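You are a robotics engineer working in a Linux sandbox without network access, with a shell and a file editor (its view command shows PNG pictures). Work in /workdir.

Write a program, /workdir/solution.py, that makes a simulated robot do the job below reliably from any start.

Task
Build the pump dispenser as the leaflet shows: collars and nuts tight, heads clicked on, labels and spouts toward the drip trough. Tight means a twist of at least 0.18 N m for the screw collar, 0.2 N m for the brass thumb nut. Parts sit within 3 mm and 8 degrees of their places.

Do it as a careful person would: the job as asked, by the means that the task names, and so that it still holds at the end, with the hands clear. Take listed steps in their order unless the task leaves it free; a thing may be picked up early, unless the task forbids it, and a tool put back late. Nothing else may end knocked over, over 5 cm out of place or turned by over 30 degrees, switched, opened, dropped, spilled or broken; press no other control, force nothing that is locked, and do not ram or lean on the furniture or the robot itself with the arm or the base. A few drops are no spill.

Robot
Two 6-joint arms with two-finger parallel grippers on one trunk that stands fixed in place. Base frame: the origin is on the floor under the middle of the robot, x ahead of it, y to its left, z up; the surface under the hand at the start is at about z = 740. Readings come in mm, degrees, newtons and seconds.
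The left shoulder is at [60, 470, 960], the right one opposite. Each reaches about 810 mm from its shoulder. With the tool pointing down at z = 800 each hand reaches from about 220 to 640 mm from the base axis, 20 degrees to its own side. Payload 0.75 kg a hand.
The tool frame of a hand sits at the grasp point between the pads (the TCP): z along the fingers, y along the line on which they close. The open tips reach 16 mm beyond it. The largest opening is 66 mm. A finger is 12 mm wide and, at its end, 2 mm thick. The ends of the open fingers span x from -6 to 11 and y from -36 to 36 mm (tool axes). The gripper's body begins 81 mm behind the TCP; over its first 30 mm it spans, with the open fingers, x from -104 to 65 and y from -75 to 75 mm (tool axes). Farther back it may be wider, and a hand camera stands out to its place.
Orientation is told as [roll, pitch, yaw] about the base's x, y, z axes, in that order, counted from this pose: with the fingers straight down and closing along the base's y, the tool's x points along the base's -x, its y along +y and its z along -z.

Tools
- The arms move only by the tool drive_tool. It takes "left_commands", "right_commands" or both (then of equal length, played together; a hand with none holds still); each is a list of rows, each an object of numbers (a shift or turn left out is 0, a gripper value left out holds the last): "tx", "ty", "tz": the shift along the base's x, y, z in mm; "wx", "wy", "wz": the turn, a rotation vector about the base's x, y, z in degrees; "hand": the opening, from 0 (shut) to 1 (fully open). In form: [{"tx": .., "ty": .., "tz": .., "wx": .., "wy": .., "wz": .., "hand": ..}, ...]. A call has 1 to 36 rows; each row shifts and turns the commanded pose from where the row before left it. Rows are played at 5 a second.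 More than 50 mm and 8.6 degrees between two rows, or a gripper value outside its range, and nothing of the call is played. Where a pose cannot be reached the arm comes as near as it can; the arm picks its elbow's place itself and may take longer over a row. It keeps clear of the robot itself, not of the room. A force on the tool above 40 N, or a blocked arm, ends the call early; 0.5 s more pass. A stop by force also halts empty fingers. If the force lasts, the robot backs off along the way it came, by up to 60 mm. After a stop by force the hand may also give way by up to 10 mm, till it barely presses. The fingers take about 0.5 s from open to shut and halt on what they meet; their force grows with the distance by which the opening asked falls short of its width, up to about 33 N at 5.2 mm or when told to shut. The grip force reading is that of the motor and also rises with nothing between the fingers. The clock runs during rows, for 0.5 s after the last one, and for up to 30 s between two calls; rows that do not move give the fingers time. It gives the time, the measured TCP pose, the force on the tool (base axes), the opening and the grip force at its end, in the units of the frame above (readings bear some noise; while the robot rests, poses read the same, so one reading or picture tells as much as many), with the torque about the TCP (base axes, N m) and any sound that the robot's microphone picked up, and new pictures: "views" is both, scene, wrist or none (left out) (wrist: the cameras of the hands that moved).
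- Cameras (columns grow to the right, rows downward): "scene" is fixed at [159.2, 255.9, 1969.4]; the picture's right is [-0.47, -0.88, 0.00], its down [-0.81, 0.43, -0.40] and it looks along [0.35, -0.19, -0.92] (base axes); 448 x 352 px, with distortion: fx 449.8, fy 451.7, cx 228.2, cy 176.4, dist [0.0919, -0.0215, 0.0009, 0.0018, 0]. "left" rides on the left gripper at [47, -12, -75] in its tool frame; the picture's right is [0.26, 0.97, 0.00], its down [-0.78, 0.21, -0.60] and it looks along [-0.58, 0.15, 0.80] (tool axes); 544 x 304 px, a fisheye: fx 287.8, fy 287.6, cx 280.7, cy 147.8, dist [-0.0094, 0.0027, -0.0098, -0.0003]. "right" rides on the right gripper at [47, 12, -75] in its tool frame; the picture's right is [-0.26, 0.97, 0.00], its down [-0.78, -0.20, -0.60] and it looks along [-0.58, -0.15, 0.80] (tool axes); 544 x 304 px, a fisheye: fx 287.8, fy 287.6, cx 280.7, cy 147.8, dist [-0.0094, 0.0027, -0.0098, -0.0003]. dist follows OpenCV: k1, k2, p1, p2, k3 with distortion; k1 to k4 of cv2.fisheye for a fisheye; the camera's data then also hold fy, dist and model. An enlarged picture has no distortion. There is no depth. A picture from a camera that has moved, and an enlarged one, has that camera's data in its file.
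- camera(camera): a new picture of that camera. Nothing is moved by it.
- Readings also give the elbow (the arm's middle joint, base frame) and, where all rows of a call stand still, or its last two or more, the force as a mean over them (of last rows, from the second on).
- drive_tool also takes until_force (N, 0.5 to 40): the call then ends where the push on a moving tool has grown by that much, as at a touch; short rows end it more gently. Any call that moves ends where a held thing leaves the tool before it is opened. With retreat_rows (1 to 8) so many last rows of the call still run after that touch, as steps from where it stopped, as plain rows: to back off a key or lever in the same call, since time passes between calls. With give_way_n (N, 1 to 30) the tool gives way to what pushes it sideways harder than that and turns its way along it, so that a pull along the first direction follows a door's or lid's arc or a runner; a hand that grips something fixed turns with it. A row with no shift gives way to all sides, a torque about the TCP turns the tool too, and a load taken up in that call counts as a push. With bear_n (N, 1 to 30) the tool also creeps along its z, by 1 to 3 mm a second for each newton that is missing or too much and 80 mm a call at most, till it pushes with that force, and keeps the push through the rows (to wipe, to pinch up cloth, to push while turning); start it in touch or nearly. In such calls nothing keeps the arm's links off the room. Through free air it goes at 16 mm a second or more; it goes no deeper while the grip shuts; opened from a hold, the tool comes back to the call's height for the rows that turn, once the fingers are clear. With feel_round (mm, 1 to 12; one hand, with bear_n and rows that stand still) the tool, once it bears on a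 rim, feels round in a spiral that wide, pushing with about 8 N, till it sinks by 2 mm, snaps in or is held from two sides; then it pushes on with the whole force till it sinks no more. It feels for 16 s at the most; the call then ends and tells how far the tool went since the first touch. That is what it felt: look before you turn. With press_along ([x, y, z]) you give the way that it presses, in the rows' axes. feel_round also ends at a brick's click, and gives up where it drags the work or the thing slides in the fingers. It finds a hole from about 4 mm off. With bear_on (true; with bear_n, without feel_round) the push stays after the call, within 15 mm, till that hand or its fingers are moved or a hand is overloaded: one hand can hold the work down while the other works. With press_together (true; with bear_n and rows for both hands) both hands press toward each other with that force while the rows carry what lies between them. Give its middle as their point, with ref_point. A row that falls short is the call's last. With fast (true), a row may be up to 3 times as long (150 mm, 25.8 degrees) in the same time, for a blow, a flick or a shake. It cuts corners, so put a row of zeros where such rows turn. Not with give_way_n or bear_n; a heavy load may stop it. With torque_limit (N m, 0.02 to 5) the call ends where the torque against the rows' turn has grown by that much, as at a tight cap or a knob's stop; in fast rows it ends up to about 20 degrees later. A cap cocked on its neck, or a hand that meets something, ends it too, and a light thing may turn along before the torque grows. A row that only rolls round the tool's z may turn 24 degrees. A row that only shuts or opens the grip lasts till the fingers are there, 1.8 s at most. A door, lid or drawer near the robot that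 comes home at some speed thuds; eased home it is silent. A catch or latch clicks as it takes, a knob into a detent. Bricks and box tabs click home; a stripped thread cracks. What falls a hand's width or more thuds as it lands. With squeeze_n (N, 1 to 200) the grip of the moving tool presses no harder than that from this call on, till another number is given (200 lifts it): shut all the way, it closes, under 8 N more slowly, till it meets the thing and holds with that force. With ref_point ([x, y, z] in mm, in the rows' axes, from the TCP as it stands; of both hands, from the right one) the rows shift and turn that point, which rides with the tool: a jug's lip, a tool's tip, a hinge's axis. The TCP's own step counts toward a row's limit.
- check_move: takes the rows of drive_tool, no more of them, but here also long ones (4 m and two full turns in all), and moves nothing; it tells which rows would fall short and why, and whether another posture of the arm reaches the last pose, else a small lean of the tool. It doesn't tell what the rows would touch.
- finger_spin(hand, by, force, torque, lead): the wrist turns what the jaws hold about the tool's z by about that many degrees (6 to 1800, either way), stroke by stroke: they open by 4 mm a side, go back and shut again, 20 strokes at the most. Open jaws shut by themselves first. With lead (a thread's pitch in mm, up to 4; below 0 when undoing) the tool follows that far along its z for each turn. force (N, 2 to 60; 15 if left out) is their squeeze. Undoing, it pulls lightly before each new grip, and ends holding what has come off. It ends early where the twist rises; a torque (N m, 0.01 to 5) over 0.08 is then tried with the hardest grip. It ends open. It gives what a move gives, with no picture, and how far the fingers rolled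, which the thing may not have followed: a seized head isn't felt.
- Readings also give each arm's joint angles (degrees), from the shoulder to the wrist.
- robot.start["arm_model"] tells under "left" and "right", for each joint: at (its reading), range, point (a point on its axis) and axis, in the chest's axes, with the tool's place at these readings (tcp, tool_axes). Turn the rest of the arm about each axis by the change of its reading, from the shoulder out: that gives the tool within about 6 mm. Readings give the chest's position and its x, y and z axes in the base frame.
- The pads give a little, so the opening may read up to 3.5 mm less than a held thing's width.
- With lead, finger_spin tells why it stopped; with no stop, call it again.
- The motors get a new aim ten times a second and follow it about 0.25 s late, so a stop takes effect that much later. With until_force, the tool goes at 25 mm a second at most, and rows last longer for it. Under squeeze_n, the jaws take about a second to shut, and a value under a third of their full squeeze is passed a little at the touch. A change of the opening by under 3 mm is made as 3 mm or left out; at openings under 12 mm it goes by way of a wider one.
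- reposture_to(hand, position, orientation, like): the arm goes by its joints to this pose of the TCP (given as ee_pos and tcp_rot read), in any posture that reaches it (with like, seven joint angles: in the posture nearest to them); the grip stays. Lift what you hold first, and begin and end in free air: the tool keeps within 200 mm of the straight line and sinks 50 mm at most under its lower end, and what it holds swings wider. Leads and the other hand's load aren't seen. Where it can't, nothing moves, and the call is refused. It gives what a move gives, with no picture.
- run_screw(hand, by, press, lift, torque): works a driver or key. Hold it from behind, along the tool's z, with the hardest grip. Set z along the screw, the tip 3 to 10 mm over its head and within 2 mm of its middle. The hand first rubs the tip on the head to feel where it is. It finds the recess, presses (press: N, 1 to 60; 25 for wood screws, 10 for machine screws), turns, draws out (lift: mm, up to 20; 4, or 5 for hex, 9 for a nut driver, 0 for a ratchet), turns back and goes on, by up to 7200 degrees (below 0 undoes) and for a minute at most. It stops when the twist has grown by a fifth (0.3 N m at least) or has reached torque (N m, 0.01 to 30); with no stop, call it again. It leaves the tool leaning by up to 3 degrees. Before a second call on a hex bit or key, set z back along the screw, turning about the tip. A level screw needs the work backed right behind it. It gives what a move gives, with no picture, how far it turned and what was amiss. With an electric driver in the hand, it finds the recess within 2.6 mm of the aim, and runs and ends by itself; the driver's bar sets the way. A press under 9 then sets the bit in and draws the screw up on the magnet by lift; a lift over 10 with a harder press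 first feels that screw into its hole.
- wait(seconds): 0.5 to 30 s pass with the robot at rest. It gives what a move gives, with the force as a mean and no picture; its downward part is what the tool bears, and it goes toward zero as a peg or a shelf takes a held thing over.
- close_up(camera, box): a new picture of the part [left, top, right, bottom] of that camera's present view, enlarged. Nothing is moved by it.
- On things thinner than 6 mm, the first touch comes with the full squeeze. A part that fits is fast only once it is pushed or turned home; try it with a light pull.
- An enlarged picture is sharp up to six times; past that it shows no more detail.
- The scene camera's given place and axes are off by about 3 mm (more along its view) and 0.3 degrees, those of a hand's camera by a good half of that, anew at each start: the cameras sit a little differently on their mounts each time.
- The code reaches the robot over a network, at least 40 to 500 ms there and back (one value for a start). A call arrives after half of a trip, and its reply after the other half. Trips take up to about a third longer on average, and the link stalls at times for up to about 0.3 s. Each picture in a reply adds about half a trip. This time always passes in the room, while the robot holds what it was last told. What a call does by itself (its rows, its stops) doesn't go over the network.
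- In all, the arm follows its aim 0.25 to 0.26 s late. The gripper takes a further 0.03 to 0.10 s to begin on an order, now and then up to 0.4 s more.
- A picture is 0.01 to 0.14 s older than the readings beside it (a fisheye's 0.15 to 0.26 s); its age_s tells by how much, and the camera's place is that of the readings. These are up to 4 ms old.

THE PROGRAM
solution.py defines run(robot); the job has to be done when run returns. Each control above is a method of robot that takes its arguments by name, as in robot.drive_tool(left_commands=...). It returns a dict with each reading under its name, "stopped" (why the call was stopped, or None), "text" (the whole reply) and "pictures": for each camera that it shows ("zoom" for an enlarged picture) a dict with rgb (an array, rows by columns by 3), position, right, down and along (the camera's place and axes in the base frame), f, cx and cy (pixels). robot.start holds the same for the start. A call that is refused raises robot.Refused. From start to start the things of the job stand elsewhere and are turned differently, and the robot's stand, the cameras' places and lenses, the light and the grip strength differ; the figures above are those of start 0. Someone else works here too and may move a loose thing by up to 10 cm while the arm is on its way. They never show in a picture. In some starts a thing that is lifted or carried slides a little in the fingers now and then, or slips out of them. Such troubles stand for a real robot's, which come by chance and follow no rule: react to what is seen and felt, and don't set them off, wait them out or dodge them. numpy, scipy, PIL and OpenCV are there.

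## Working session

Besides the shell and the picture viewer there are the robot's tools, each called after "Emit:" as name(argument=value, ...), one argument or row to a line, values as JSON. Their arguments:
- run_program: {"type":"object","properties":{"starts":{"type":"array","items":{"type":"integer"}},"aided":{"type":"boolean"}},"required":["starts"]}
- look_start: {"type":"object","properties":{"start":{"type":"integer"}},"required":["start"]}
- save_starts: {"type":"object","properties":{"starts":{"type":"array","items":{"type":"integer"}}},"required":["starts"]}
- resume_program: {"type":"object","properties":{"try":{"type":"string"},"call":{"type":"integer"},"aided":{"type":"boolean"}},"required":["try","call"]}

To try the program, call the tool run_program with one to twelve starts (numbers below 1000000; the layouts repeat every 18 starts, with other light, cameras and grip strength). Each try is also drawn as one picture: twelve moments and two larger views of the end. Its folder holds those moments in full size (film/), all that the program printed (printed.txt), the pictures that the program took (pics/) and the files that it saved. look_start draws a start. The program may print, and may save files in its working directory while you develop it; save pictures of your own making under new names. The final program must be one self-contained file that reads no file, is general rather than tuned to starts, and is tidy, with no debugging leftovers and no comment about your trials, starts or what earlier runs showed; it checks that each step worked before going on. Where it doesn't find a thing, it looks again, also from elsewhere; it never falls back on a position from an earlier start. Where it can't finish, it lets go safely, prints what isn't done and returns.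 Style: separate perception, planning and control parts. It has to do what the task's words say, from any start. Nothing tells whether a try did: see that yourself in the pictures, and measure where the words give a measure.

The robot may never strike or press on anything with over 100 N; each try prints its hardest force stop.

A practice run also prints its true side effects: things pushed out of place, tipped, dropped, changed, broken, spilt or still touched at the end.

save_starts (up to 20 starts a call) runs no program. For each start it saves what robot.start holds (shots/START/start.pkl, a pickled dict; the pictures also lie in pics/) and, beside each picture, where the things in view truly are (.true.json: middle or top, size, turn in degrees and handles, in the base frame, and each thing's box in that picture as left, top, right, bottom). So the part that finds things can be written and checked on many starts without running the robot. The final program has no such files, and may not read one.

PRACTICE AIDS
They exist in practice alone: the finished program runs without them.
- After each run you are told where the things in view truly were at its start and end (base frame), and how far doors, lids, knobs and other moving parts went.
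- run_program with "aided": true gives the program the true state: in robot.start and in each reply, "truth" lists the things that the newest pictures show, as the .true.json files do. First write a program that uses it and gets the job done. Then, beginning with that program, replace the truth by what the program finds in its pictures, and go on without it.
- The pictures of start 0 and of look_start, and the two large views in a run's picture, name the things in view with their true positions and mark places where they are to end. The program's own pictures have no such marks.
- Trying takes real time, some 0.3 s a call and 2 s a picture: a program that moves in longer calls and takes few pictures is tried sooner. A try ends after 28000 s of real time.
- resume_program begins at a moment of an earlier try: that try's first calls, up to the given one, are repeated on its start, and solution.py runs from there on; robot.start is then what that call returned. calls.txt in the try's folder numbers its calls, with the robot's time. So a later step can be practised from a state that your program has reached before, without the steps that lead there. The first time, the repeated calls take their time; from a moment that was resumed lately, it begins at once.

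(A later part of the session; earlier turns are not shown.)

```bash
cd /workdir && cat src/f_plan.py
```

```text
# ======================================================================================
# Planning
# ======================================================================================

BUILDER = "left"            # the arm that assembles
WRIST_REACH = 593.0         # from the shoulder, with the elbow still a little bent
JOINT_RANGE = np.array([(-165, -95, 28, -100, 14, -166), (165, 69.3, 165, 100, 120, 166)])
JOINT_MARGIN = np.array([10, 2, 6, 40, 10, 40])
TRUNK_FRONT, TRUNK_TOP = 248.0, 830.0     # the fingers' roots have to stay before the trunk, or the TCP above it
PAD = np.array([0.0, 0.0, 11.0])        # the middle of the grip in the tool frame
FINGERTIP = np.array([3.8, 0.0, 11.0])  # the middle of the pads, which lies a little off the wrist's axis
WRIST_TURN = 160.0          # how far the last joint is wound either way for screwing
NO_POINTS = np.zeros((0, 3))
AZIMUTHS = np.arange(0, 360, 15)


@dataclass(eq=False)
class Place:
    """Where a part belongs."""
    kind: Kind
    stand: Thing
    offset: tuple           # from the part that it sits on, or else from the stand
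    rims: tuple             # the heights above its seat at which it may catch on its way down
    base: "Place" = None
    proud: float = 0.0      # the height at which it rests until it is screwed or pressed home
    thing: Thing = None     # the part, once it has been put there
    wound: float = 0.0      # degrees that it has been screwed down
    fast: bool = False      # it was felt to be tight, or heard to snap
    done: bool = False      # it was seen to sit right

    @property
    def host(self):
        return self.base.thing if self.base else self.stand

    @property
    def pose(self):
        return pose_of(apply(self.host.pose, self.offset), self.stand.pose[:3, :3])

    def miss(self, thing):
        """The twist from the place to a thing, leaving out the turns that make no difference."""
        yaw = yaw_of(thing.pose) - yaw_of(self.pose)
        allowed = yaw - wrap(yaw, self.kind.span) if self.kind.span else yaw
        return twist_between(spun(self.pose, allowed), thing.pose)

    def bears(self, thing):
        miss = self.miss(thing)
        return np.linalg.norm(miss[:2]) < 15 and miss[2] > -8

    def holds(self, thing):
        """Whether a thing has got past the rims."""
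        miss = self.miss(thing)
        return np.linalg.norm(miss[:2]) < 4 and miss[2] < self.rims[-1] - 2 and tilt_of(thing.pose) < 10

    def seats(self, thing):
        miss = self.miss(thing)
        return np.linalg.norm(miss[:3]) < 2.8 and np.linalg.norm(miss[3:]) < 6


def leaflet_places(stand):
    """All places in the order of the leaflet's steps."""
    floor = PLATE[2]
    trough = [Place(TROUGH, stand, (SEAT_X, 0, floor), (5,))]
    flasks = [Place(kind, stand, (ROW_X, y, floor), (POCKET_TOP - floor,)) for kind, y in zip(FLASKS, POCKET_YS)]
    tubes = [Place(TUBE, stand, (0, 0, NECK_TOP + 1), (TUBE_LENGTH, 25), flask) for flask in flasks]
    collars = [Place(COLLAR, stand, (0, 0, 94.5), (52, 14), flask, 7.5) for flask in flasks]
    bar = [Place(BAR, stand, (ROW_X, 0, POST_TOP), (34, STUD_TOP - POST_TOP))]
    nuts = [Place(NUT, stand, (ROW_X, y, POST_TOP + BAR_THICKNESS), (14,), proud=6) for y in POST_YS]
    heads = [Place(HEAD, stand, (0, 0, STEM_TOP - 9.5), (11.0,), tube, 6) for tube in tubes]
    return trough + flasks + tubes + collars + bar + nuts + heads


def free_sleeve(world, rack):
    """The place in the rack that is farthest from any tube."""
    sleeves = [Place(TUBE, rack, (0, y, SLEEVE_TOP), (TUBE_LENGTH, 25)) for y in SLEEVE_YS]
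    tubes = np.array([tube.position for tube in world.all(TUBE)])
    return max(sleeves, key=lambda sleeve: np.linalg.norm(tubes - sleeve.pose[:3, 3], axis=1).min())


def next_aim(misses):
    """The likeliest offset of a hole from where it is seen, after a part has missed it at some offsets."""
    spots = table_grid(0.25, [(-4, -4), (3, 3)])[:, :2]
    chance = np.exp(-np.linalg.norm(spots, axis=1) / 0.7)
    for miss in misses:
        chance *= 1 - 0.9 * np.exp(-np.sum((spots - miss) ** 2, axis=1))
    return spots[chance.argmax()]


def obstacles(world, *but):
    return np.vstack([NO_POINTS] + [thing.skin for thing in world.all() if thing not in but])


def reach_to(side, points):
    return np.linalg.norm((points - shoulder(side))[..., :2], axis=-1)


def tool_rotation(azimuth, pitch=0.0, roll=0.0):
    """The hand camera looks toward the azimuth, and with a pitch the fingers point that way too."""
    return turn(azimuth * UP) @ turn((0, -pitch, 0)) @ turn((roll, 0, 0)) @ TOOL_DOWN


def within_reach(side, tool):
    """The tool pose, drawn toward the shoulder at the same height if it is too far off."""
    wrist = apply(tool, -HAND_LENGTH * UP) - shoulder(side)
    excess = np.linalg.norm(wrist[:2]) - np.sqrt(WRIST_REACH ** 2 - wrist[2] ** 2)
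    return shifted(tool, -max(excess, 0) * unit(wrist * (1, 1, 0)))


def lowest(tool, opening):
    return apply(tool, np.vstack(hand_hulls(opening)))[:, 2].min()


def above_table(tool, opening):
    return shifted(tool, max(TABLE_Z + 0.7 - lowest(tool, opening), 0) * UP)


def resting(kind, pose):
    """The pose, raised or lowered until a thing just touches the table."""
    return shifted(pose, (TABLE_Z - apply(pose, kind.shape.skin)[:, 2].min()) * UP)


def roll_of(tool):
    """By how much the line between the pads slopes."""
    return np.degrees(np.arcsin(np.clip(tool[2, 1], -1, 1)))


def levelled(tool):
    """The tool pose, rolled back until neither finger hangs much lower than the other."""
    excess = roll_of(tool) - np.clip(roll_of(tool), -10, 10)
    return twist_about(apply(tool, PAD), np.r_[0, 0, 0, excess * unit(np.cross(UP, tool[:3, 1]))]) @ tool


def grasp_width(handle, tool):
    """The opening just before the fingers shut; with a roll it is less, to keep the lower finger up."""
    return max(handle.approach - abs(roll_of(tool)) / 2.5, handle.width + 8)


def way_out(tool, thing):
    """How far the tool has to back off along the fingers until they are above a thing."""
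    return (thing.skin[:, 2].max() - apply(tool, (4, 0, TIP_Z))[2]) / max(-tool[2, 2], 0.6)


def clearance(tool, opening, points):
    return hand_distance(apply(inverse(tool), points), opening)


def nearby(points, centre, radius=270):
    return points[np.linalg.norm(points - centre, axis=1) < radius]


def strain(hand, tool):
    """A cost that grows toward the ends of the joints' ranges and is infinite past them."""
    joints = joints_for(hand.side, tool)
    readings = joints - (hand.true_joints - hand.joints)
    margins = np.minimum(np.minimum(joints, readings) - JOINT_RANGE[0], JOINT_RANGE[1] - readings)
    from_trunk = max(tool[0, 3] - 60 * tool[0, 2] - TRUNK_FRONT, tool[2, 3] - TRUNK_TOP)
    if min(margins.min(), from_trunk) <= 0 or reach_to(hand.side, tool[:3, 3]) < 170:
        return np.inf
    bad_luck = sum(np.abs(joints - posture).max() < 10 for posture in hand.failures)
    return np.exp(-margins / JOINT_MARGIN).sum() + 2 * np.exp(-from_trunk / 10) + min(bad_luck, 1.5)


def effort(hand, tool, opening, rise, points):
    """The cost of working at a tool pose among obstacle points, and of rising from there."""
    cost = strain(hand, tool)
    if cost < np.inf:
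        cost = max(cost, strain(hand, shifted(tool, rise * UP)))
    if cost < np.inf:
        gap = clearance(tool, opening, points)
        cost += 4 * np.exp(-gap / 6) if gap > -3 else np.inf
    return cost


def travel_height(world, hand, goal):
    """A height of the TCP at which the hand and its load pass over all that is near their way."""
    ends = [joints_for(hand.side, pose) for pose in (hand.pose, goal)]
    poses = [tool_pose(hand.side, joints) for joints in np.linspace(*ends, 7)]
    body = np.vstack(hand_hulls(hand.opening) + ([apply(hand.held.local, hand.held.kind.shape.skin)] if hand.held else []))
    hang = max(-(body @ pose[2, :3]).min() for pose in poses)
    points = obstacles(world, hand.held, *world.all(LEAFLET))
    near = np.any([np.linalg.norm(points[:, :2] - pose[:2, 3], axis=1) < 170 for pose in poses], axis=0)
    return points[near, 2].max(initial=TABLE_Z) + hang + 25


def viewpoint(hand, point, azimuth, distance, slant):
    """The tool pose from which the hand camera sees a point between the open fingers."""
    rotation = tool_rotation(azimuth, slant - 24)
    return pose_of(point - rotation @ (hand.camera.local[:3, 3] + distance * turn((0, -24, 0)) @ UP), rotation)


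def plan_look(hands, point, azimuth=None):
    """A (hand, tool pose) to look at a point: from above, or closely along an azimuth."""
    from_above = itertools.product((320, 380, 440), (0,), (25, 35, 45, 55, 65))
    from_aside = itertools.product((245, 290), (0, 25, -25, 50, -50), (35, 45, 55))
    for (distance, slew, slant), hand in itertools.product(from_above if azimuth is None else from_aside, hands):
        along = heading(point - shoulder(hand.side)) if azimuth is None else azimuth
        tool = viewpoint(hand, point, along + slew, distance, slant)
        if strain(hand, tool) < 2 and lowest(tool, FULL_OPENING) > TABLE_Z + 180:
            return hand, tool
    return None


@dataclass
class Carry:
    """A way for a hand to take a thing to a goal."""
    cost: float
    hand: Hand
    thing: Thing
    handle: Handle = None
    grip: np.ndarray = None     # the tool's pose in the thing's frame


def grip_pose(handle, pad, azimuth, pitch, roll):
    """With a roll, the fingers go deeper, so that the upper one still gets hold of its edge."""
    rotation = tool_rotation(azimuth, pitch, roll)
    deeper = max(handle.width / 2 * np.sin(np.radians(abs(roll))) - 4, 0)
    return pose_of(handle.point - rotation @ (pad - deeper * UP), rotation)


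def leans(kind, fitting):
    """The (cost, handle, pitch, roll) to try, cheapest first. To fit a tube, the camera has to see its end."""
    handle, pitches = kind.handles[0], (0, 12, -12, 24, -24, 36, 46)
    if fitting:
        pitches = (0, -10, -20, -28, -36, -44) if kind is TUBE else (0,)
    options = [(abs(pitch) / 25, handle, pitch, 0) for pitch in pitches]
    if kind.span == 180 and not fitting:
        options += [((abs(pitch) + 2 * abs(roll)) / 25, handle, pitch, roll)
                    for roll in (10, -10, 18, -18, 25, -25) for pitch in pitches if abs(roll) < 25 or not pitch]
        options += [(2.5 + abs(roll) / 12, rim, 0, roll) for rim in kind.handles[1:]
                    for roll in (25, -25, 30, -30, 36, -36, 42, -42)]
    return sorted(options, key=lambda option: option[0])


def spins(kind):
    """The turns about a thing's axis that make no difference."""
    return np.arange(0, 360, kind.span or 15)


def put_effort(hand, handle, tool, rise, points):
    return effort(hand, above_table(levelled(tool), handle.release), handle.release, rise, points)


def plan_carry(world, hand, thing, goal=None, rise=30, fitting=False, start=None):
    """The easiest grip that suits both where a thing is and where it has to go, if that is known."""
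    kind, start = thing.kind, thing.pose if start is None else start
    others = obstacles(world, thing, *(world.all(CRADLE) if kind is BAR else ()))
    at_start, at_goal = (NO_POINTS if pose is None else nearby(others, pose[:3, 3]) for pose in (start, goal))
    pad, azimuths = PAD if fitting else FINGERTIP, AZIMUTHS
    if kind.span == 180:
        azimuths = (90, 270)
    elif kind is HEAD:
        azimuths = AZIMUTHS[np.abs(wrap(AZIMUTHS, 180)) <= 30]

    @functools.cache
    def put_cost(handle, *angles):
        return 0 if goal is None else put_effort(hand, handle, goal @ grip_pose(handle, pad, *angles), rise, at_goal)

    best = Carry(np.inf, hand, thing)
    for (lean_cost, handle, pitch, roll), azimuth in itertools.product(leans(kind, fitting), azimuths):
        if lean_cost > best.cost:
            break
        grip = grip_pose(handle, pad, azimuth, pitch, roll)
        opening = grasp_width(handle, start @ grip)
        cost = lean_cost + effort(hand, start @ grip, opening, kind.lift, at_start)
        if cost < best.cost and lowest(start @ grip, opening) > TABLE_Z - 2:
            cost += min(put_cost(handle, (azimuth + spin) % 360, pitch, roll) for spin in spins(kind))
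            best = min(best, Carry(cost, hand, thing, handle, grip), key=lambda option: option.cost)
    return best


def easiest_goal(world, hand, goal, rise):
    """The goal for a held thing, spun so that the hand gets there most easily; None if it cannot."""
    thing = hand.held
    points = nearby(obstacles(world, thing), goal[:3, 3])
    costs = {spin: put_effort(hand, thing.handle, spun(goal, spin) @ inverse(thing.local), rise, points)
             for spin in (spins(thing.kind) if tilt_of(goal) < 5 else [0])}
    spin = min(costs, key=costs.get)
    return spun(goal, spin) if costs[spin] < np.inf else None


def gaps_to(points):
    """A function that tells how far spots on the table are from the nearest of some points."""
    cell, origin = 4, TABLE_AREA[0] - 200
    size = ((TABLE_AREA[1] + 200 - origin) / cell).astype(int)

    def cells(spots):
        return tuple(np.moveaxis(np.clip((spots[..., :2] - origin) / cell, 0, size - 1).astype(int), -1, 0))

    free = np.ones(size, np.uint8)
    free[cells(points)] = 0
    gaps = cell * cv2.distanceTransform(free, cv2.DIST_L2, 5)
    return lambda spots: gaps[cells(spots)]


def free_spots(world, hand, thing, keep_clear=NO_POINTS, builder_reach=565):
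    """Yields poses on the table with room about them that both that hand and the builder reach."""
    points = np.vstack([obstacles(world, thing), keep_clear])
    gaps, tall_gaps = gaps_to(points), gaps_to(points[points[:, 2] > TABLE_Z + 70])
    spots = table_grid(10)
    to_builder, to_hand = reach_to(BUILDER, spots), reach_to(hand.side, spots)
    spot_cost = (np.maximum(110 - tall_gaps(spots), 0) / 25 + np.linalg.norm(spots - thing.position, axis=1) / 500
                 + np.maximum(to_builder - 535, 0) / 30 + np.maximum(to_hand - 560, 0) / 50
                 + np.maximum(TABLE_AREA[0, 0] + 110 - spots[:, 0], 0) / 80)
    reached = (to_builder > 285) & (to_builder < builder_reach) & (to_hand < 670)
    spots, spot_cost = spots[reached], spot_cost[reached]
    turns = np.arange(-thing.kind.span / 2, thing.kind.span / 2, 15) if thing.kind.span else np.zeros(1)
    rim = thing.kind.shape.skin[::max(1, len(thing.kind.shape.skin) // 80)]
    costs = []
    for angle in turns:
        footprints = spots[:, None] + rim @ turn((yaw_of(thing.pose) + angle) * UP).T
        gap = gaps(footprints).min(1)
        rim_gap = np.minimum(footprints[..., :2] - TABLE_AREA[0], TABLE_AREA[1] - footprints[..., :2]).min((1, 2))
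        cost = spot_cost + np.maximum(40 - gap, 0) / 8 + abs(angle) / 180
        costs.append(np.where((rim_gap > 15) & (gap > 12), cost, np.inf))
    costs = np.array(costs)
    while costs.min() < np.inf:
        row, column = np.unravel_index(costs.argmin(), costs.shape)
        yield upright(*spots[column], yaw_of(thing.pose) + turns[row])
        costs[np.ix_(np.abs(turns - turns[row]) < 25, np.linalg.norm(spots - spots[column], axis=1) < 35)] = np.inf


def plan_righting(world, thing, keep_clear):
    """A (carry, goal) that tips a fallen part a quarter turn toward upright, or lays it where that can be done.

    The hand leans to the side that is to go up as it takes the part, and the other way as it puts it down.
    """
    kind, handle, points = thing.kind, thing.kind.handles[-1], obstacles(world, thing)
    sides, swings = [heading(thing.pose[:3, 2])], [(51, -38), (-38, 51)]
    if tilt_of(thing.pose) > 135:
        sides = [heading(-thing.pose[:3, 0])] if kind is HEAD else AZIMUTHS
    elif kind in (HEAD, TUBE):
        swings = [(-24, 52)] if kind is HEAD else []

    def cost_at(hand, tool):
        return effort(hand, tool, handle.approach, 30, nearby(points, tool[:3, 3]))

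    def tool_at(point, azimuth, pitch):
        rotation = tool_rotation(azimuth, pitch)
        return above_table(pose_of(point - rotation @ FINGERTIP, rotation), handle.approach)

    plans, point = [], apply(thing.pose, handle.point)
    for hand in world.hands.values():
        spots = [spot[:3, 3] for spot in itertools.islice(free_spots(world, hand, thing, keep_clear, 1000), 8)]
        for before, after in swings + [(0, 0)]:
            tool = min((tool_at(point, side + 180 * (before > 0), before) for side in sides),
                       key=lambda tool: cost_at(hand, tool))
            grip, pick_cost = inverse(thing.pose) @ tool, cost_at(hand, tool) + 8 * (before == after)
            for spot, slew in itertools.product(spots if pick_cost < np.inf else (), (60, 100, -60, -100)):
                azimuth = heading(spot - shoulder(hand.side)) + slew
                goal = resting(kind, pose_of(spot, tool_rotation(azimuth, after) @ grip[:3, :3].T))
                goal = shifted(goal, (spot - apply(goal, kind.shape.middle)) * (1, 1, 0))
                put = above_table(goal @ grip, handle.release)
                onward = min(cost_at(hand, tool_at(apply(put, FINGERTIP), azimuth, after or -38)), 4)
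                cost = pick_cost + cost_at(hand, put) + onward + reach_to(BUILDER, spot) / 300
                plans.append((Carry(cost, hand, thing, handle, grip), goal))
    return min((plan for plan in plans if plan[0].cost < np.inf), key=lambda plan: plan[0].cost, default=None)


def plan_shift(world, thing, keep_clear=NO_POINTS):
    """A (carry, spot) that brings a thing to where the builder can take it: from straight above, if possible."""
    if tilt_of(thing.pose) > 45:
        return plan_righting(world, thing, keep_clear)
    plans = []
    for hand in world.hands.values():
        if plan_carry(world, hand, thing).cost == np.inf:
            continue
        options = ((spot, reach < 600) for reach in (565, 650)
                   for spot in itertools.islice(free_spots(world, hand, thing, keep_clear, reach), 12))
        for spot, near in options:
            if plan_carry(world, world.hands[BUILDER], thing, fitting=near, start=spot).cost < 2.2:
                carry = plan_carry(world, hand, thing, spot)
                if carry.cost < np.inf:
                    carry.cost += 0 if near else 5
                    plans.append((carry, spot))
                    break
    return min(plans, key=lambda plan: plan[0].cost, default=None)


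def beyond_reach(stand_pose):
    """By how much the farthest place on the stand is too far for the builder's upright tool."""
    posts, pockets = (reach_to(BUILDER, apply(stand_pose, [(ROW_X, y, 0) for y in ys])) for ys in (POST_YS, POCKET_YS))
    return max(posts.max() - 556, pockets.max() - 536)


def swept(points, shift):
    return np.vstack([points + step for step in np.linspace(0, shift, 2 + int(np.linalg.norm(shift) / 20))])


def stand_route(world, stand):
    """One or two straight moves that bring the stand into reach past the fewest things."""
    others = [(thing.loose, thing.skin) for thing in world.all() if thing is not stand and thing.parent is None]
    plate = stand.skin[stand.skin[:, 2] < TABLE_Z + 2]

    def cost_of(start, shift):
        gaps = gaps_to(swept(plate + start + 15 * unit(shift), shift - 15 * unit(shift)))
        crowding = sum(np.clip((45 - gaps(skin).min()) / 15, 0, 1 if loose else 3) ** 4 for loose, skin in others)
        return 1 + np.linalg.norm(shift) / 100 + crowding

    options = []
    for pull in (0, 60, 120, 180):
        first = np.array([-pull, 0.0, 0.0])
        first_cost = cost_of(0, first) if pull else 0
        for direction in (turn(angle * UP)[:, 0] for angle in range(90, 200, 6)):
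            ends = (first + length * direction for length in range(20, 420, 10))
            end = next((end for end in ends if beyond_reach(shifted(stand.pose, end)) < -18), None)
            if end is not None and (plate + end)[:, 0].min() > TABLE_AREA[0, 0] + 30:
                hindrance = max(600 - reach_to("right", plate + end).min(), 0) / 40
                legs = [first, end - first] if pull else [end]
                options.append((first_cost + cost_of(first, end - first) + hindrance, legs))
    return min(options, key=lambda option: option[0], default=(None, []))[1]


@dataclass
class Drag:
    """A pull on the stand by shut fingers in one of its pockets."""
    cost: float
    hand: Hand
    hook: np.ndarray        # the tool's pose in the stand's frame
    shift: np.ndarray


def plan_drag(world, stand, shift):
    points = obstacles(world, *[thing for thing in world.all() if thing.loose])
    best = None
    flasks = np.vstack([NO_POINTS] + [flask.position for flask in world.all(*FLASKS)])
    empty = [y for y in POCKET_YS if not len(nearby(flasks, apply(stand.pose, (ROW_X, y, 0)), 50))]
    for hand, y, slew, pitch in itertools.product(world.hands.values(), empty, range(-45, 46, 15), range(0, 49, 8)):
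        tips = apply(stand.pose, (ROW_X, y, POCKET_TOP - 24 + pitch / 4))
        azimuth = heading(tips - shoulder(hand.side)) + slew
        rotation = tool_rotation(azimuth, pitch)
        tool = pose_of(tips + pitch / 4 * turn(azimuth * UP)[:, 0] - rotation @ (4, 0, TIP_Z), rotation)
        share = next((share for share in (1, 0.6, 0.3) if strain(hand, shifted(tool, share * shift)) < 2), 0)
        if share:
            moment = np.cross(tips - apply(stand.pose, (8, 0, 0)), unit(shift))[2]
            cost = (effort(hand, tool, 0, 40, nearby(points, tips)) + 4 * (1 - share) + abs(moment) / 50 + pitch / 16
                    + abs(wrap(azimuth + 180 - heading(shift))) / 50)
            if cost < (best.cost if best else np.inf):
                best = Drag(cost, hand, inverse(stand.pose) @ tool, share * shift)
    return best


def drag_room(stand, drag, legs):
    """Points in the space that the stand and the low parts of the dragging hand pass through."""
    hand = apply(stand.pose @ drag.hook, np.vstack(hand_hulls(0)))
    return (np.vstack([swept(stand.skin + start, leg) for start, leg in zip([0, *legs], legs)]),
            swept(hand[hand[:, 2] < TABLE_Z + 130], drag.shift))


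def in_the_way(world, stand, stand_room, hand_room):
    """The loose things that a drag would run into, the tall ones first."""
    now, later, to_hand = gaps_to(stand.skin), gaps_to(stand_room), gaps_to(hand_room)
    things = [thing for thing in world.all() if thing.loose
              and (later(thing.skin).min() < min(22, now(thing.skin).min() - 5)
                   or thing.kind in FLASKS and to_hand(thing.skin).min() < 25)]
    return sorted(things, key=lambda thing: -thing.handle.point[2])
```

```bash
cd /workdir && cat src/h_robot.py src/i_fasten.py
```

```text
# ======================================================================================
# Control: finding and handling the parts
# ======================================================================================

class Robot:
    """The two arms and their cameras."""

    def __init__(self, robot):
        self.robot, self.world = robot, World(robot.start)
        self.arms = {side: Arm(robot, self.world, side) for side in SIDES}

    def use(self, side):
        """Gives one arm, once the other is out of its way."""
        for other in self.arms.values():
            if other.side != side and other.hand.joints[0] > -10:
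                other.rest()
        return self.arms[side]

    def clear_view(self, area):
        """Swings each arm aside until it hides as little as it can of an area from the scene camera."""
        sight = Sight(self.world, self.world.overview, self.world.scene)
        pixels = sight.project(table_grid(20, area))
        for side, arm in self.arms.items():
            hidden = {swing: sight.view.pick(sight.cover(arm_hulls(side, Arm.REST + (swing, 0, 0, 0, 0, 0), 66)), pixels).sum()
                      for swing in (0, -40, -75)}
            arm.rest(min(hidden, key=hidden.get))

    def survey(self, area):
        """An enlarged view of an area from the scene camera."""
        self.clear_view(area)
        overview, tiles = self.world.overview, []
        counts = np.ceil((area[1] - area[0]) / 305).astype(int)
        for cell in np.ndindex(*counts):
            middle = area[0] + (np.add(cell, 0.5) / counts) * (area[1] - area[0])
            point = apply(inverse(overview.pose), (*middle, TABLE_Z + 30))
            radius = np.max((area[1] - area[0]) / counts) / 2 + 54
            half = radius * overview.focal / point[2] * overview.size / overview.size[1]
            corner = np.clip(overview.project(point) - half, 0, np.maximum(overview.size - 2 * half, 0))
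            box = np.r_[corner, np.minimum(corner + 2 * half, overview.size)].astype(int).tolist()
            tiles.append(View(self.robot.close_up(camera="scene", box=box)["pictures"]["zoom"]))
        return Sight(self.world, stitched(tiles), self.world.scene)

    def peer_at(self, point, *wanted, side=None, azimuth=None):
        """Looks at a point with a hand camera; None if no arm gets there."""
        sides = [side] if side else sorted(SIDES, key=lambda side: reach_to(side, point))
        plan = plan_look([self.world.hands[side] for side in sides], point, azimuth)
        if not plan:
            return None
        arm = self.use(plan[0].side)
        arm.travel(plan[1], None if arm.hand.held else FULL_OPENING)
        return arm.look(*wanted)

    def read_label(self, flask):
        """Looks at a flask's faces until it is clear which bears the label, and spins its model to suit."""
        faces = sorted((0, 90, 180, 270), key=lambda face: abs(wrap(yaw_of(flask.pose) + face)))
        for face in list(faces):
            pose = spun(flask.pose, face)
            sight = face in faces and self.peer_at(apply(pose, LABEL), flask, azimuth=yaw_of(pose))
            if sight:
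                self.insist_on(flask, sight)
                faces = ([face for face in faces if sight.printed(flask, face)]
                         or [face for face in faces if sight.printed(flask, face) is None])
            if len(faces) == 1:
                self.world.hand_over(flask, flask.parent, faces[0])
                return
        raise Setback(f"the label of the {flask.kind.name} cannot be made out")

    @staticmethod
    def insist_on(thing, sight):
        if not sight.confirms(thing):
            thing.lost, thing.root.lost = True, not sight.confirms(thing.root)
            raise Setback(f"the {thing.kind.name} is not where it was")

    def sights_of(self, *areas):
        """Yields (view, area): the scene camera's of each area, then the hands', beginning with what was hidden."""
        for area in areas:
            sight = self.survey(area).track()
            yield sight, area
        grid = table_grid(20, area)
        hidden, middle = grid[~sight.view.shows(sight.project(grid))], np.mean(areas[0], axis=0)
        spots = table_grid(200, area + [(90,), (-10,)])
        for spot in sorted(spots, key=lambda spot: np.linalg.norm(spot[:2] - middle) - 5 * len(nearby(hidden, spot, 130))):
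            sight = self.peer_at(spot)
            if sight:
                yield sight, area

    def locate(self, things):
        """Looks for things as they are laid out until all are found."""
        return any(all([sight.find(thing, area) for thing in things if thing.lost])
                   for sight, area in self.sights_of(TABLE_AREA))

    def search_for(self, thing):
        """Looks for a thing that has been moved or has fallen, from near to far."""
        for sight, area in self.sights_of(around(thing.position, 150), TABLE_TOP):
            if sight.recall(thing):
                return True
            if sight.find(thing, area, tumbled=True):
                if thing.kind.shape.radius < 40:
                    close, thing.lost = around(thing.position, 30), True
                    self.survey(close).find(thing, close, tumbled=True)
                    thing.lost = False
                return True
        return False

    def grasp(self, carry):
        arm, thing, handle = self.use(carry.hand.side), carry.thing, carry.handle
        planned, opening = thing.position, grasp_width(handle, thing.pose @ carry.grip)

        def tool(back):
            if np.linalg.norm(thing.position - planned) > 20:
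                raise Setback(f"the {thing.kind.name} has moved")
            return above_table(thing.pose @ carry.grip, opening) @ pose_of(-back * UP)

        thing.handle, clear = handle, way_out(tool(0), thing)
        arm.travel(tool(clear + 25), handle.approach)
        self.insist_on(thing, arm.look(thing))
        arm.go(tool(clear + 4))
        self.insist_on(thing, arm.align(lambda: tool(clear + 4), [thing], (opening - handle.width) / 7))
        arm.go(tool(0), 15, opening)
        arm.align(lambda: tool(0), [thing], 1.5, 2)
        arm.set_opening(0)
        if abs(arm.hand.opening - handle.width + 1.5) > 4:
            arm.hand.failures.append(arm.hand.true_joints)
            arm.set_opening(handle.approach)
            arm.go(tool(clear + 25))
            self.world.loosen(thing, 5 * ON_TABLE)
            raise Setback(f"the fingers missed the {thing.kind.name}")
        arm.give.unsettle(0.1)
        return arm

    def pick(self, carry):
        arm, thing = self.grasp(carry), carry.thing
        arm.hand.held, thing.fitted, thing.haunts = thing, False, [(thing.parent, thing.local)]
        self.world.hand_over(thing, arm.hand)
        pads = arm.hand.pose @ pose_of(PAD)
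        if thing.kind is BAR and arm.hand.opening < BAR_WEB:
            roll = roll_of(arm.hand.pose) * unit(np.cross(pads[:3, 1], UP))
            thing.local = inverse(arm.hand.pose) @ twist_about(thing.grip_point, np.r_[0, 0, 0, roll]) @ thing.pose
        self.world.loosen(thing, (0.7, 2, 0.5, 1.5, 1.5, 2), pads)
        miss = np.r_[(pads[:3, 3] - thing.grip_point), 0, 0, 0]
        across = np.r_[pads[:3, 1], 0, 0, 0] / (0.3 if thing.handle is thing.kind.handles[0] else 2)
        self.world.measure(thing, arm.hand, thing.grip_point, np.outer(across, across), across * (across @ miss))
        arm.go(shifted(arm.hand.pose, thing.kind.lift * UP))
        return arm

    def release(self, arm, thing):
        """Opens the fingers a little and backs off a thing."""
        arm.set_opening(thing.handle.release)
        arm.go(arm.hand.pose @ pose_of(-(way_out(arm.hand.pose, thing) + 15) * UP))
        self.world.loosen(thing, (1, 1, 2, 1.5, 1.5, 2))

    def set_down(self, arm, spots):
        """Puts the held thing on the first of some spots that the hand gets to."""
        thing = arm.hand.held
        goals = (easiest_goal(self.world, arm.hand, spot, 30) for spot in spots)
        goal = next((goal for goal in goals if goal is not None), None)
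        if goal is None:
            raise Setback(f"there is nowhere to put the {thing.kind.name}")

        def tool(height):
            pose = resting(thing.kind, levelled(goal @ inverse(thing.local)) @ thing.local) @ inverse(thing.local)
            return shifted(above_table(pose, thing.handle.release), height * UP)

        arm.travel(tool(18))
        arm.look(thing)
        arm.go(tool(-1), 8, push=TOUCH)
        self.world.hand_over(thing, None)
        arm.hand.held = None
        self.release(arm, thing)
        settled = resting(thing.kind, thing.pose)
        if tilt_of(settled) < 45:
            settled = upright(*thing.position[:2], yaw=yaw_of(thing.pose))
        self.world.loosen(thing, np.array([1, 1, 5, 5, 5, 0.5]) * (1 + abs(tilt_of(thing.pose) - tilt_of(settled)) / 6))
        self.world.constrain(thing, None, settled, 100 * ON_TABLE + rocking(settled))
        thing.lost = not arm.look(thing).confirms(thing)

    def shift(self, thing, keep_clear=NO_POINTS):
        """Moves a thing to a free spot near the builder; False if there is no way."""
        plan = plan_shift(self.world, thing, keep_clear)
        if plan:
            self.set_down(self.pick(plan[0]), plan[1:])
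        return bool(plan)

    def insert(self, arm, place):
        """Lowers the held part into a place. Where it lands on a rim, it is lifted and tried a little aside."""
        thing, world = arm.hand.held, self.world
        wanted, grip = [thing, place.stand, place.host], thing.local
        goal = easiest_goal(world, arm.hand, place.pose, place.rims[0] + 12)
        if goal is None:
            raise Setback(f"the {thing.kind.name} cannot be put in as it is held")
        spin, hover = yaw_of(goal) - yaw_of(place.pose), max(place.rims[0] + 15, 45)

        def tool(height, aside=(0, 0)):
            if np.linalg.norm(twist_between(grip, thing.local)[3:]) > 12:
                raise Setback(f"the {thing.kind.name} has turned in the fingers")
            return shifted(spun(place.pose, spin), (*aside, height)) @ inverse(thing.local)

        def sinks(aim, below):
            arm.go(aim, 6, push=TOUCH)
            return place.miss(thing)[2] < below

        def get_past(rim):
            misses = []
            while len(misses) < 18:
                aside = next_aim(misses)
                arm.go(tool(rim + 4, aside), 15, push=TOUCH)
                arm.align(lambda: tool(rim + 4, aside), wanted, 1.0, 3)
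                misses.append(place.miss(thing)[:2])
                if sinks(tool(max(rim - 8, -2), aside), rim - 2.5):
                    if rim > place.rims[-1] or rim < place.proud + 10 or sinks(tool(-2.5, aside), 5):
                        return
                arm.allow_for_slip()
            raise Setback(f"the {thing.kind.name} does not go in")

        wrist = arm.hand.readings_for(tool(0))[5]
        spin += WRIST_TURN - wrist if thing.kind.thread else 0
        thing.haunts.append((place.host, inverse(place.host.pose) @ shifted(place.pose, place.proud * UP)))
        crosswise = 90 * np.sign(wrist) if thing.kind is BAR else 0     # lengthwise, the bar hides the stand
        arm.travel(spun(tool(hover), crosswise))
        self.insist_on(place.stand, arm.look(*wanted))
        if crosswise:
            arm.go(tool(hover), 45)
        for rim in place.rims:
            get_past(rim)
        world.hand_over(thing, place.host)
        arm.hand.held, place.thing, place.wound, place.fast = None, thing, 0.0, False
        world.loosen(thing, (1, 1, 1, 1, 1, 1))
        world.constrain(thing, place.host, spun(place.pose, spin), (0.6, 0.6, 100, 1, 1, 100))

    def drag(self, stand, drag):
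        arm = self.use(drag.hand.side)
        arm.travel(stand.pose @ drag.hook @ pose_of(-55 * UP), 0)
        arm.align(lambda: stand.pose @ drag.hook @ pose_of(-55 * UP), [stand], 4, 3)
        arm.go(stand.pose @ drag.hook, 15)
        start = arm.hand.pose
        slack = 20 * unit(drag.shift)
        arm.go(shifted(start, drag.shift + slack), 12, push=6 * unit(drag.shift) - 6 * UP)
        moved = (arm.hand.position - start[:3, 3]) * (1, 1, 0) - slack
        arm.go(shifted(start, moved), push=TOUCH)
        arm.go(arm.hand.pose @ pose_of(-55 * UP))
        self.world.put(stand, None, shifted(stand.pose, moved), (8, 8, 0.15, 0.15, 0.15, 8))
        stand.lost = not arm.look(stand).confirms(stand)


# ======================================================================================
# Control: fastening a part that the fingers hold in its place
# ======================================================================================

class Screwing:
    """Runs a collar or nut down its thread with a light grip, and tightens it with a hard one."""

    FRICTION = 0.11     # N m of the twist's reading that the wrist takes itself
    RESERVE = 0.11      # N m beyond what counts as tight

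    def __init__(self, arm, place):
        self.arm, self.hand, self.place = arm, arm.hand, place
        self.thing, self.kind = place.thing, place.kind

    def posture(self, wrist):
        tool = pose_of((*self.place.pose[:2, 3], self.thing.grip_point[2] + PAD[2]), TOOL_DOWN)
        return np.r_[self.hand.readings_for(tool)[:5], wrist]

    def askew(self):
        """Whether the wrist is off the thread's axis, as after the part has slid in the fingers."""
        square = tool_pose(self.arm.side, self.posture(self.hand.joints[5]))
        return np.linalg.norm(twist_between(self.hand.reading, square) * (1, 1, 0.7, 1, 1, 0)) > 4.5

    def turn(self, angle):
        self.place.wound += angle
        sink = np.clip(self.place.miss(self.thing)[2], 0, angle / 360 * self.kind.thread)
        self.thing.local = shifted(self.thing.local, -sink * UP)
        self.arm.follow([self.posture(self.hand.joints[5] - angle)], push=-1.5 * UP)

    def ease_off(self):
        """Lets go of all strain. If the hand has strayed, it has dragged the stand along."""
        self.arm.bear_down()
        stray = (apply(self.hand.pose, PAD) - self.thing.grip_point) * (1, 1, 0)
        self.arm.world.loosen(self.place.stand, (0.5 + np.linalg.norm(stray) / 2) * np.array([1, 1, 0, 0, 0, 0.4]))
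        self.arm.world.constrain(self.thing, self.hand, shifted(self.thing.pose, stray), (2.5, 2.5, 100, 100, 100, 100))

    def wind_back(self):
        arm, place = self.arm, self.place
        self.ease_off()
        arm.set_opening(self.thing.handle.release)
        arm.follow([self.posture(self.hand.joints[5]), self.posture(WRIST_TURN)])
        arm.world.loosen(self.thing, (0, 0, 1, 0, 0, 0))
        arm.world.loosen(place.host, 0.4 * ON_TABLE)
        arm.look(self.thing, place.host, place.stand)
        centred = self.posture(WRIST_TURN)
        if np.linalg.norm(tool_pose(arm.side, centred)[:2, 3] - self.hand.reading[:2, 3]) > 1:
            arm.follow([centred])

    def free_angle(self):
        """How far it surely still turns freely, by the turns made and by how high it is seen to stand."""
        by_count = 360 * self.place.proud / self.kind.thread - self.place.wound - 30
        return max(by_count, 360 * (self.place.miss(self.thing)[2] - 1.2) / self.kind.thread)

    def run_down(self):
        for _ in range(10):
            if self.hand.joints[5] < 0 or self.askew():
                self.wind_back()
            if self.free_angle() < 45:
                return
            self.arm.set_opening(0, squeeze=9)
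            self.turn(min(self.free_angle(), self.hand.joints[5] + WRIST_TURN))

    def tighten(self):
        """Turns on in small steps until it is tight or the pads slip, and gives the greatest twist."""
        self.arm.set_opening(0)
        twists = [0.0]
        while (twists[-1] < self.kind.tight + self.RESERVE and np.sum(np.greater(twists, 0.13)) < 5
               and self.hand.joints[5] > 15 - WRIST_TURN):
            self.turn(6 if twists[-1] > 0.13 else 15)
            twists.append(self.hand.twist - self.FRICTION)
        return max(twists)

    def run(self):
        self.run_down()
        peaks = [self.tighten()]
        while peaks[-1] < self.kind.tight + self.RESERVE and len(peaks) < 6:
            self.wind_back()
            peaks.append(self.tighten())
        self.ease_off()
        return max(peaks) > self.kind.tight


def snaps_on(arm):
    """Presses down ever harder until a snap is heard."""
    for force in (14, 21, 28, 35, 42, 48):
        if "snap" in arm.heard or arm.hand.push > 32:
            break
        arm.bear_down(force)
    arm.bear_down()
    return "snap" in arm.heard


def press_with_fingertips(arm, head):
    """Presses on a head from above, for when it slips in the grip before it snaps."""
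    def tool(height):
        tips = (*head.position[:2], head.skin[:, 2].max() + height)
        return shifted(arm.hand.pose, tips - apply(arm.hand.pose, (4, 0, TIP_Z)))

    arm.go(tool(8), opening=3)
    arm.align(lambda: tool(8), [head], 1.0)
    arm.go(tool(-2), 6, push=TOUCH)
    snapped = snaps_on(arm)
    arm.go(tool(25), opening=head.handle.approach)
    arm.world.loosen(head, (1, 1, 4, 1, 1, 3))
    return snapped
```

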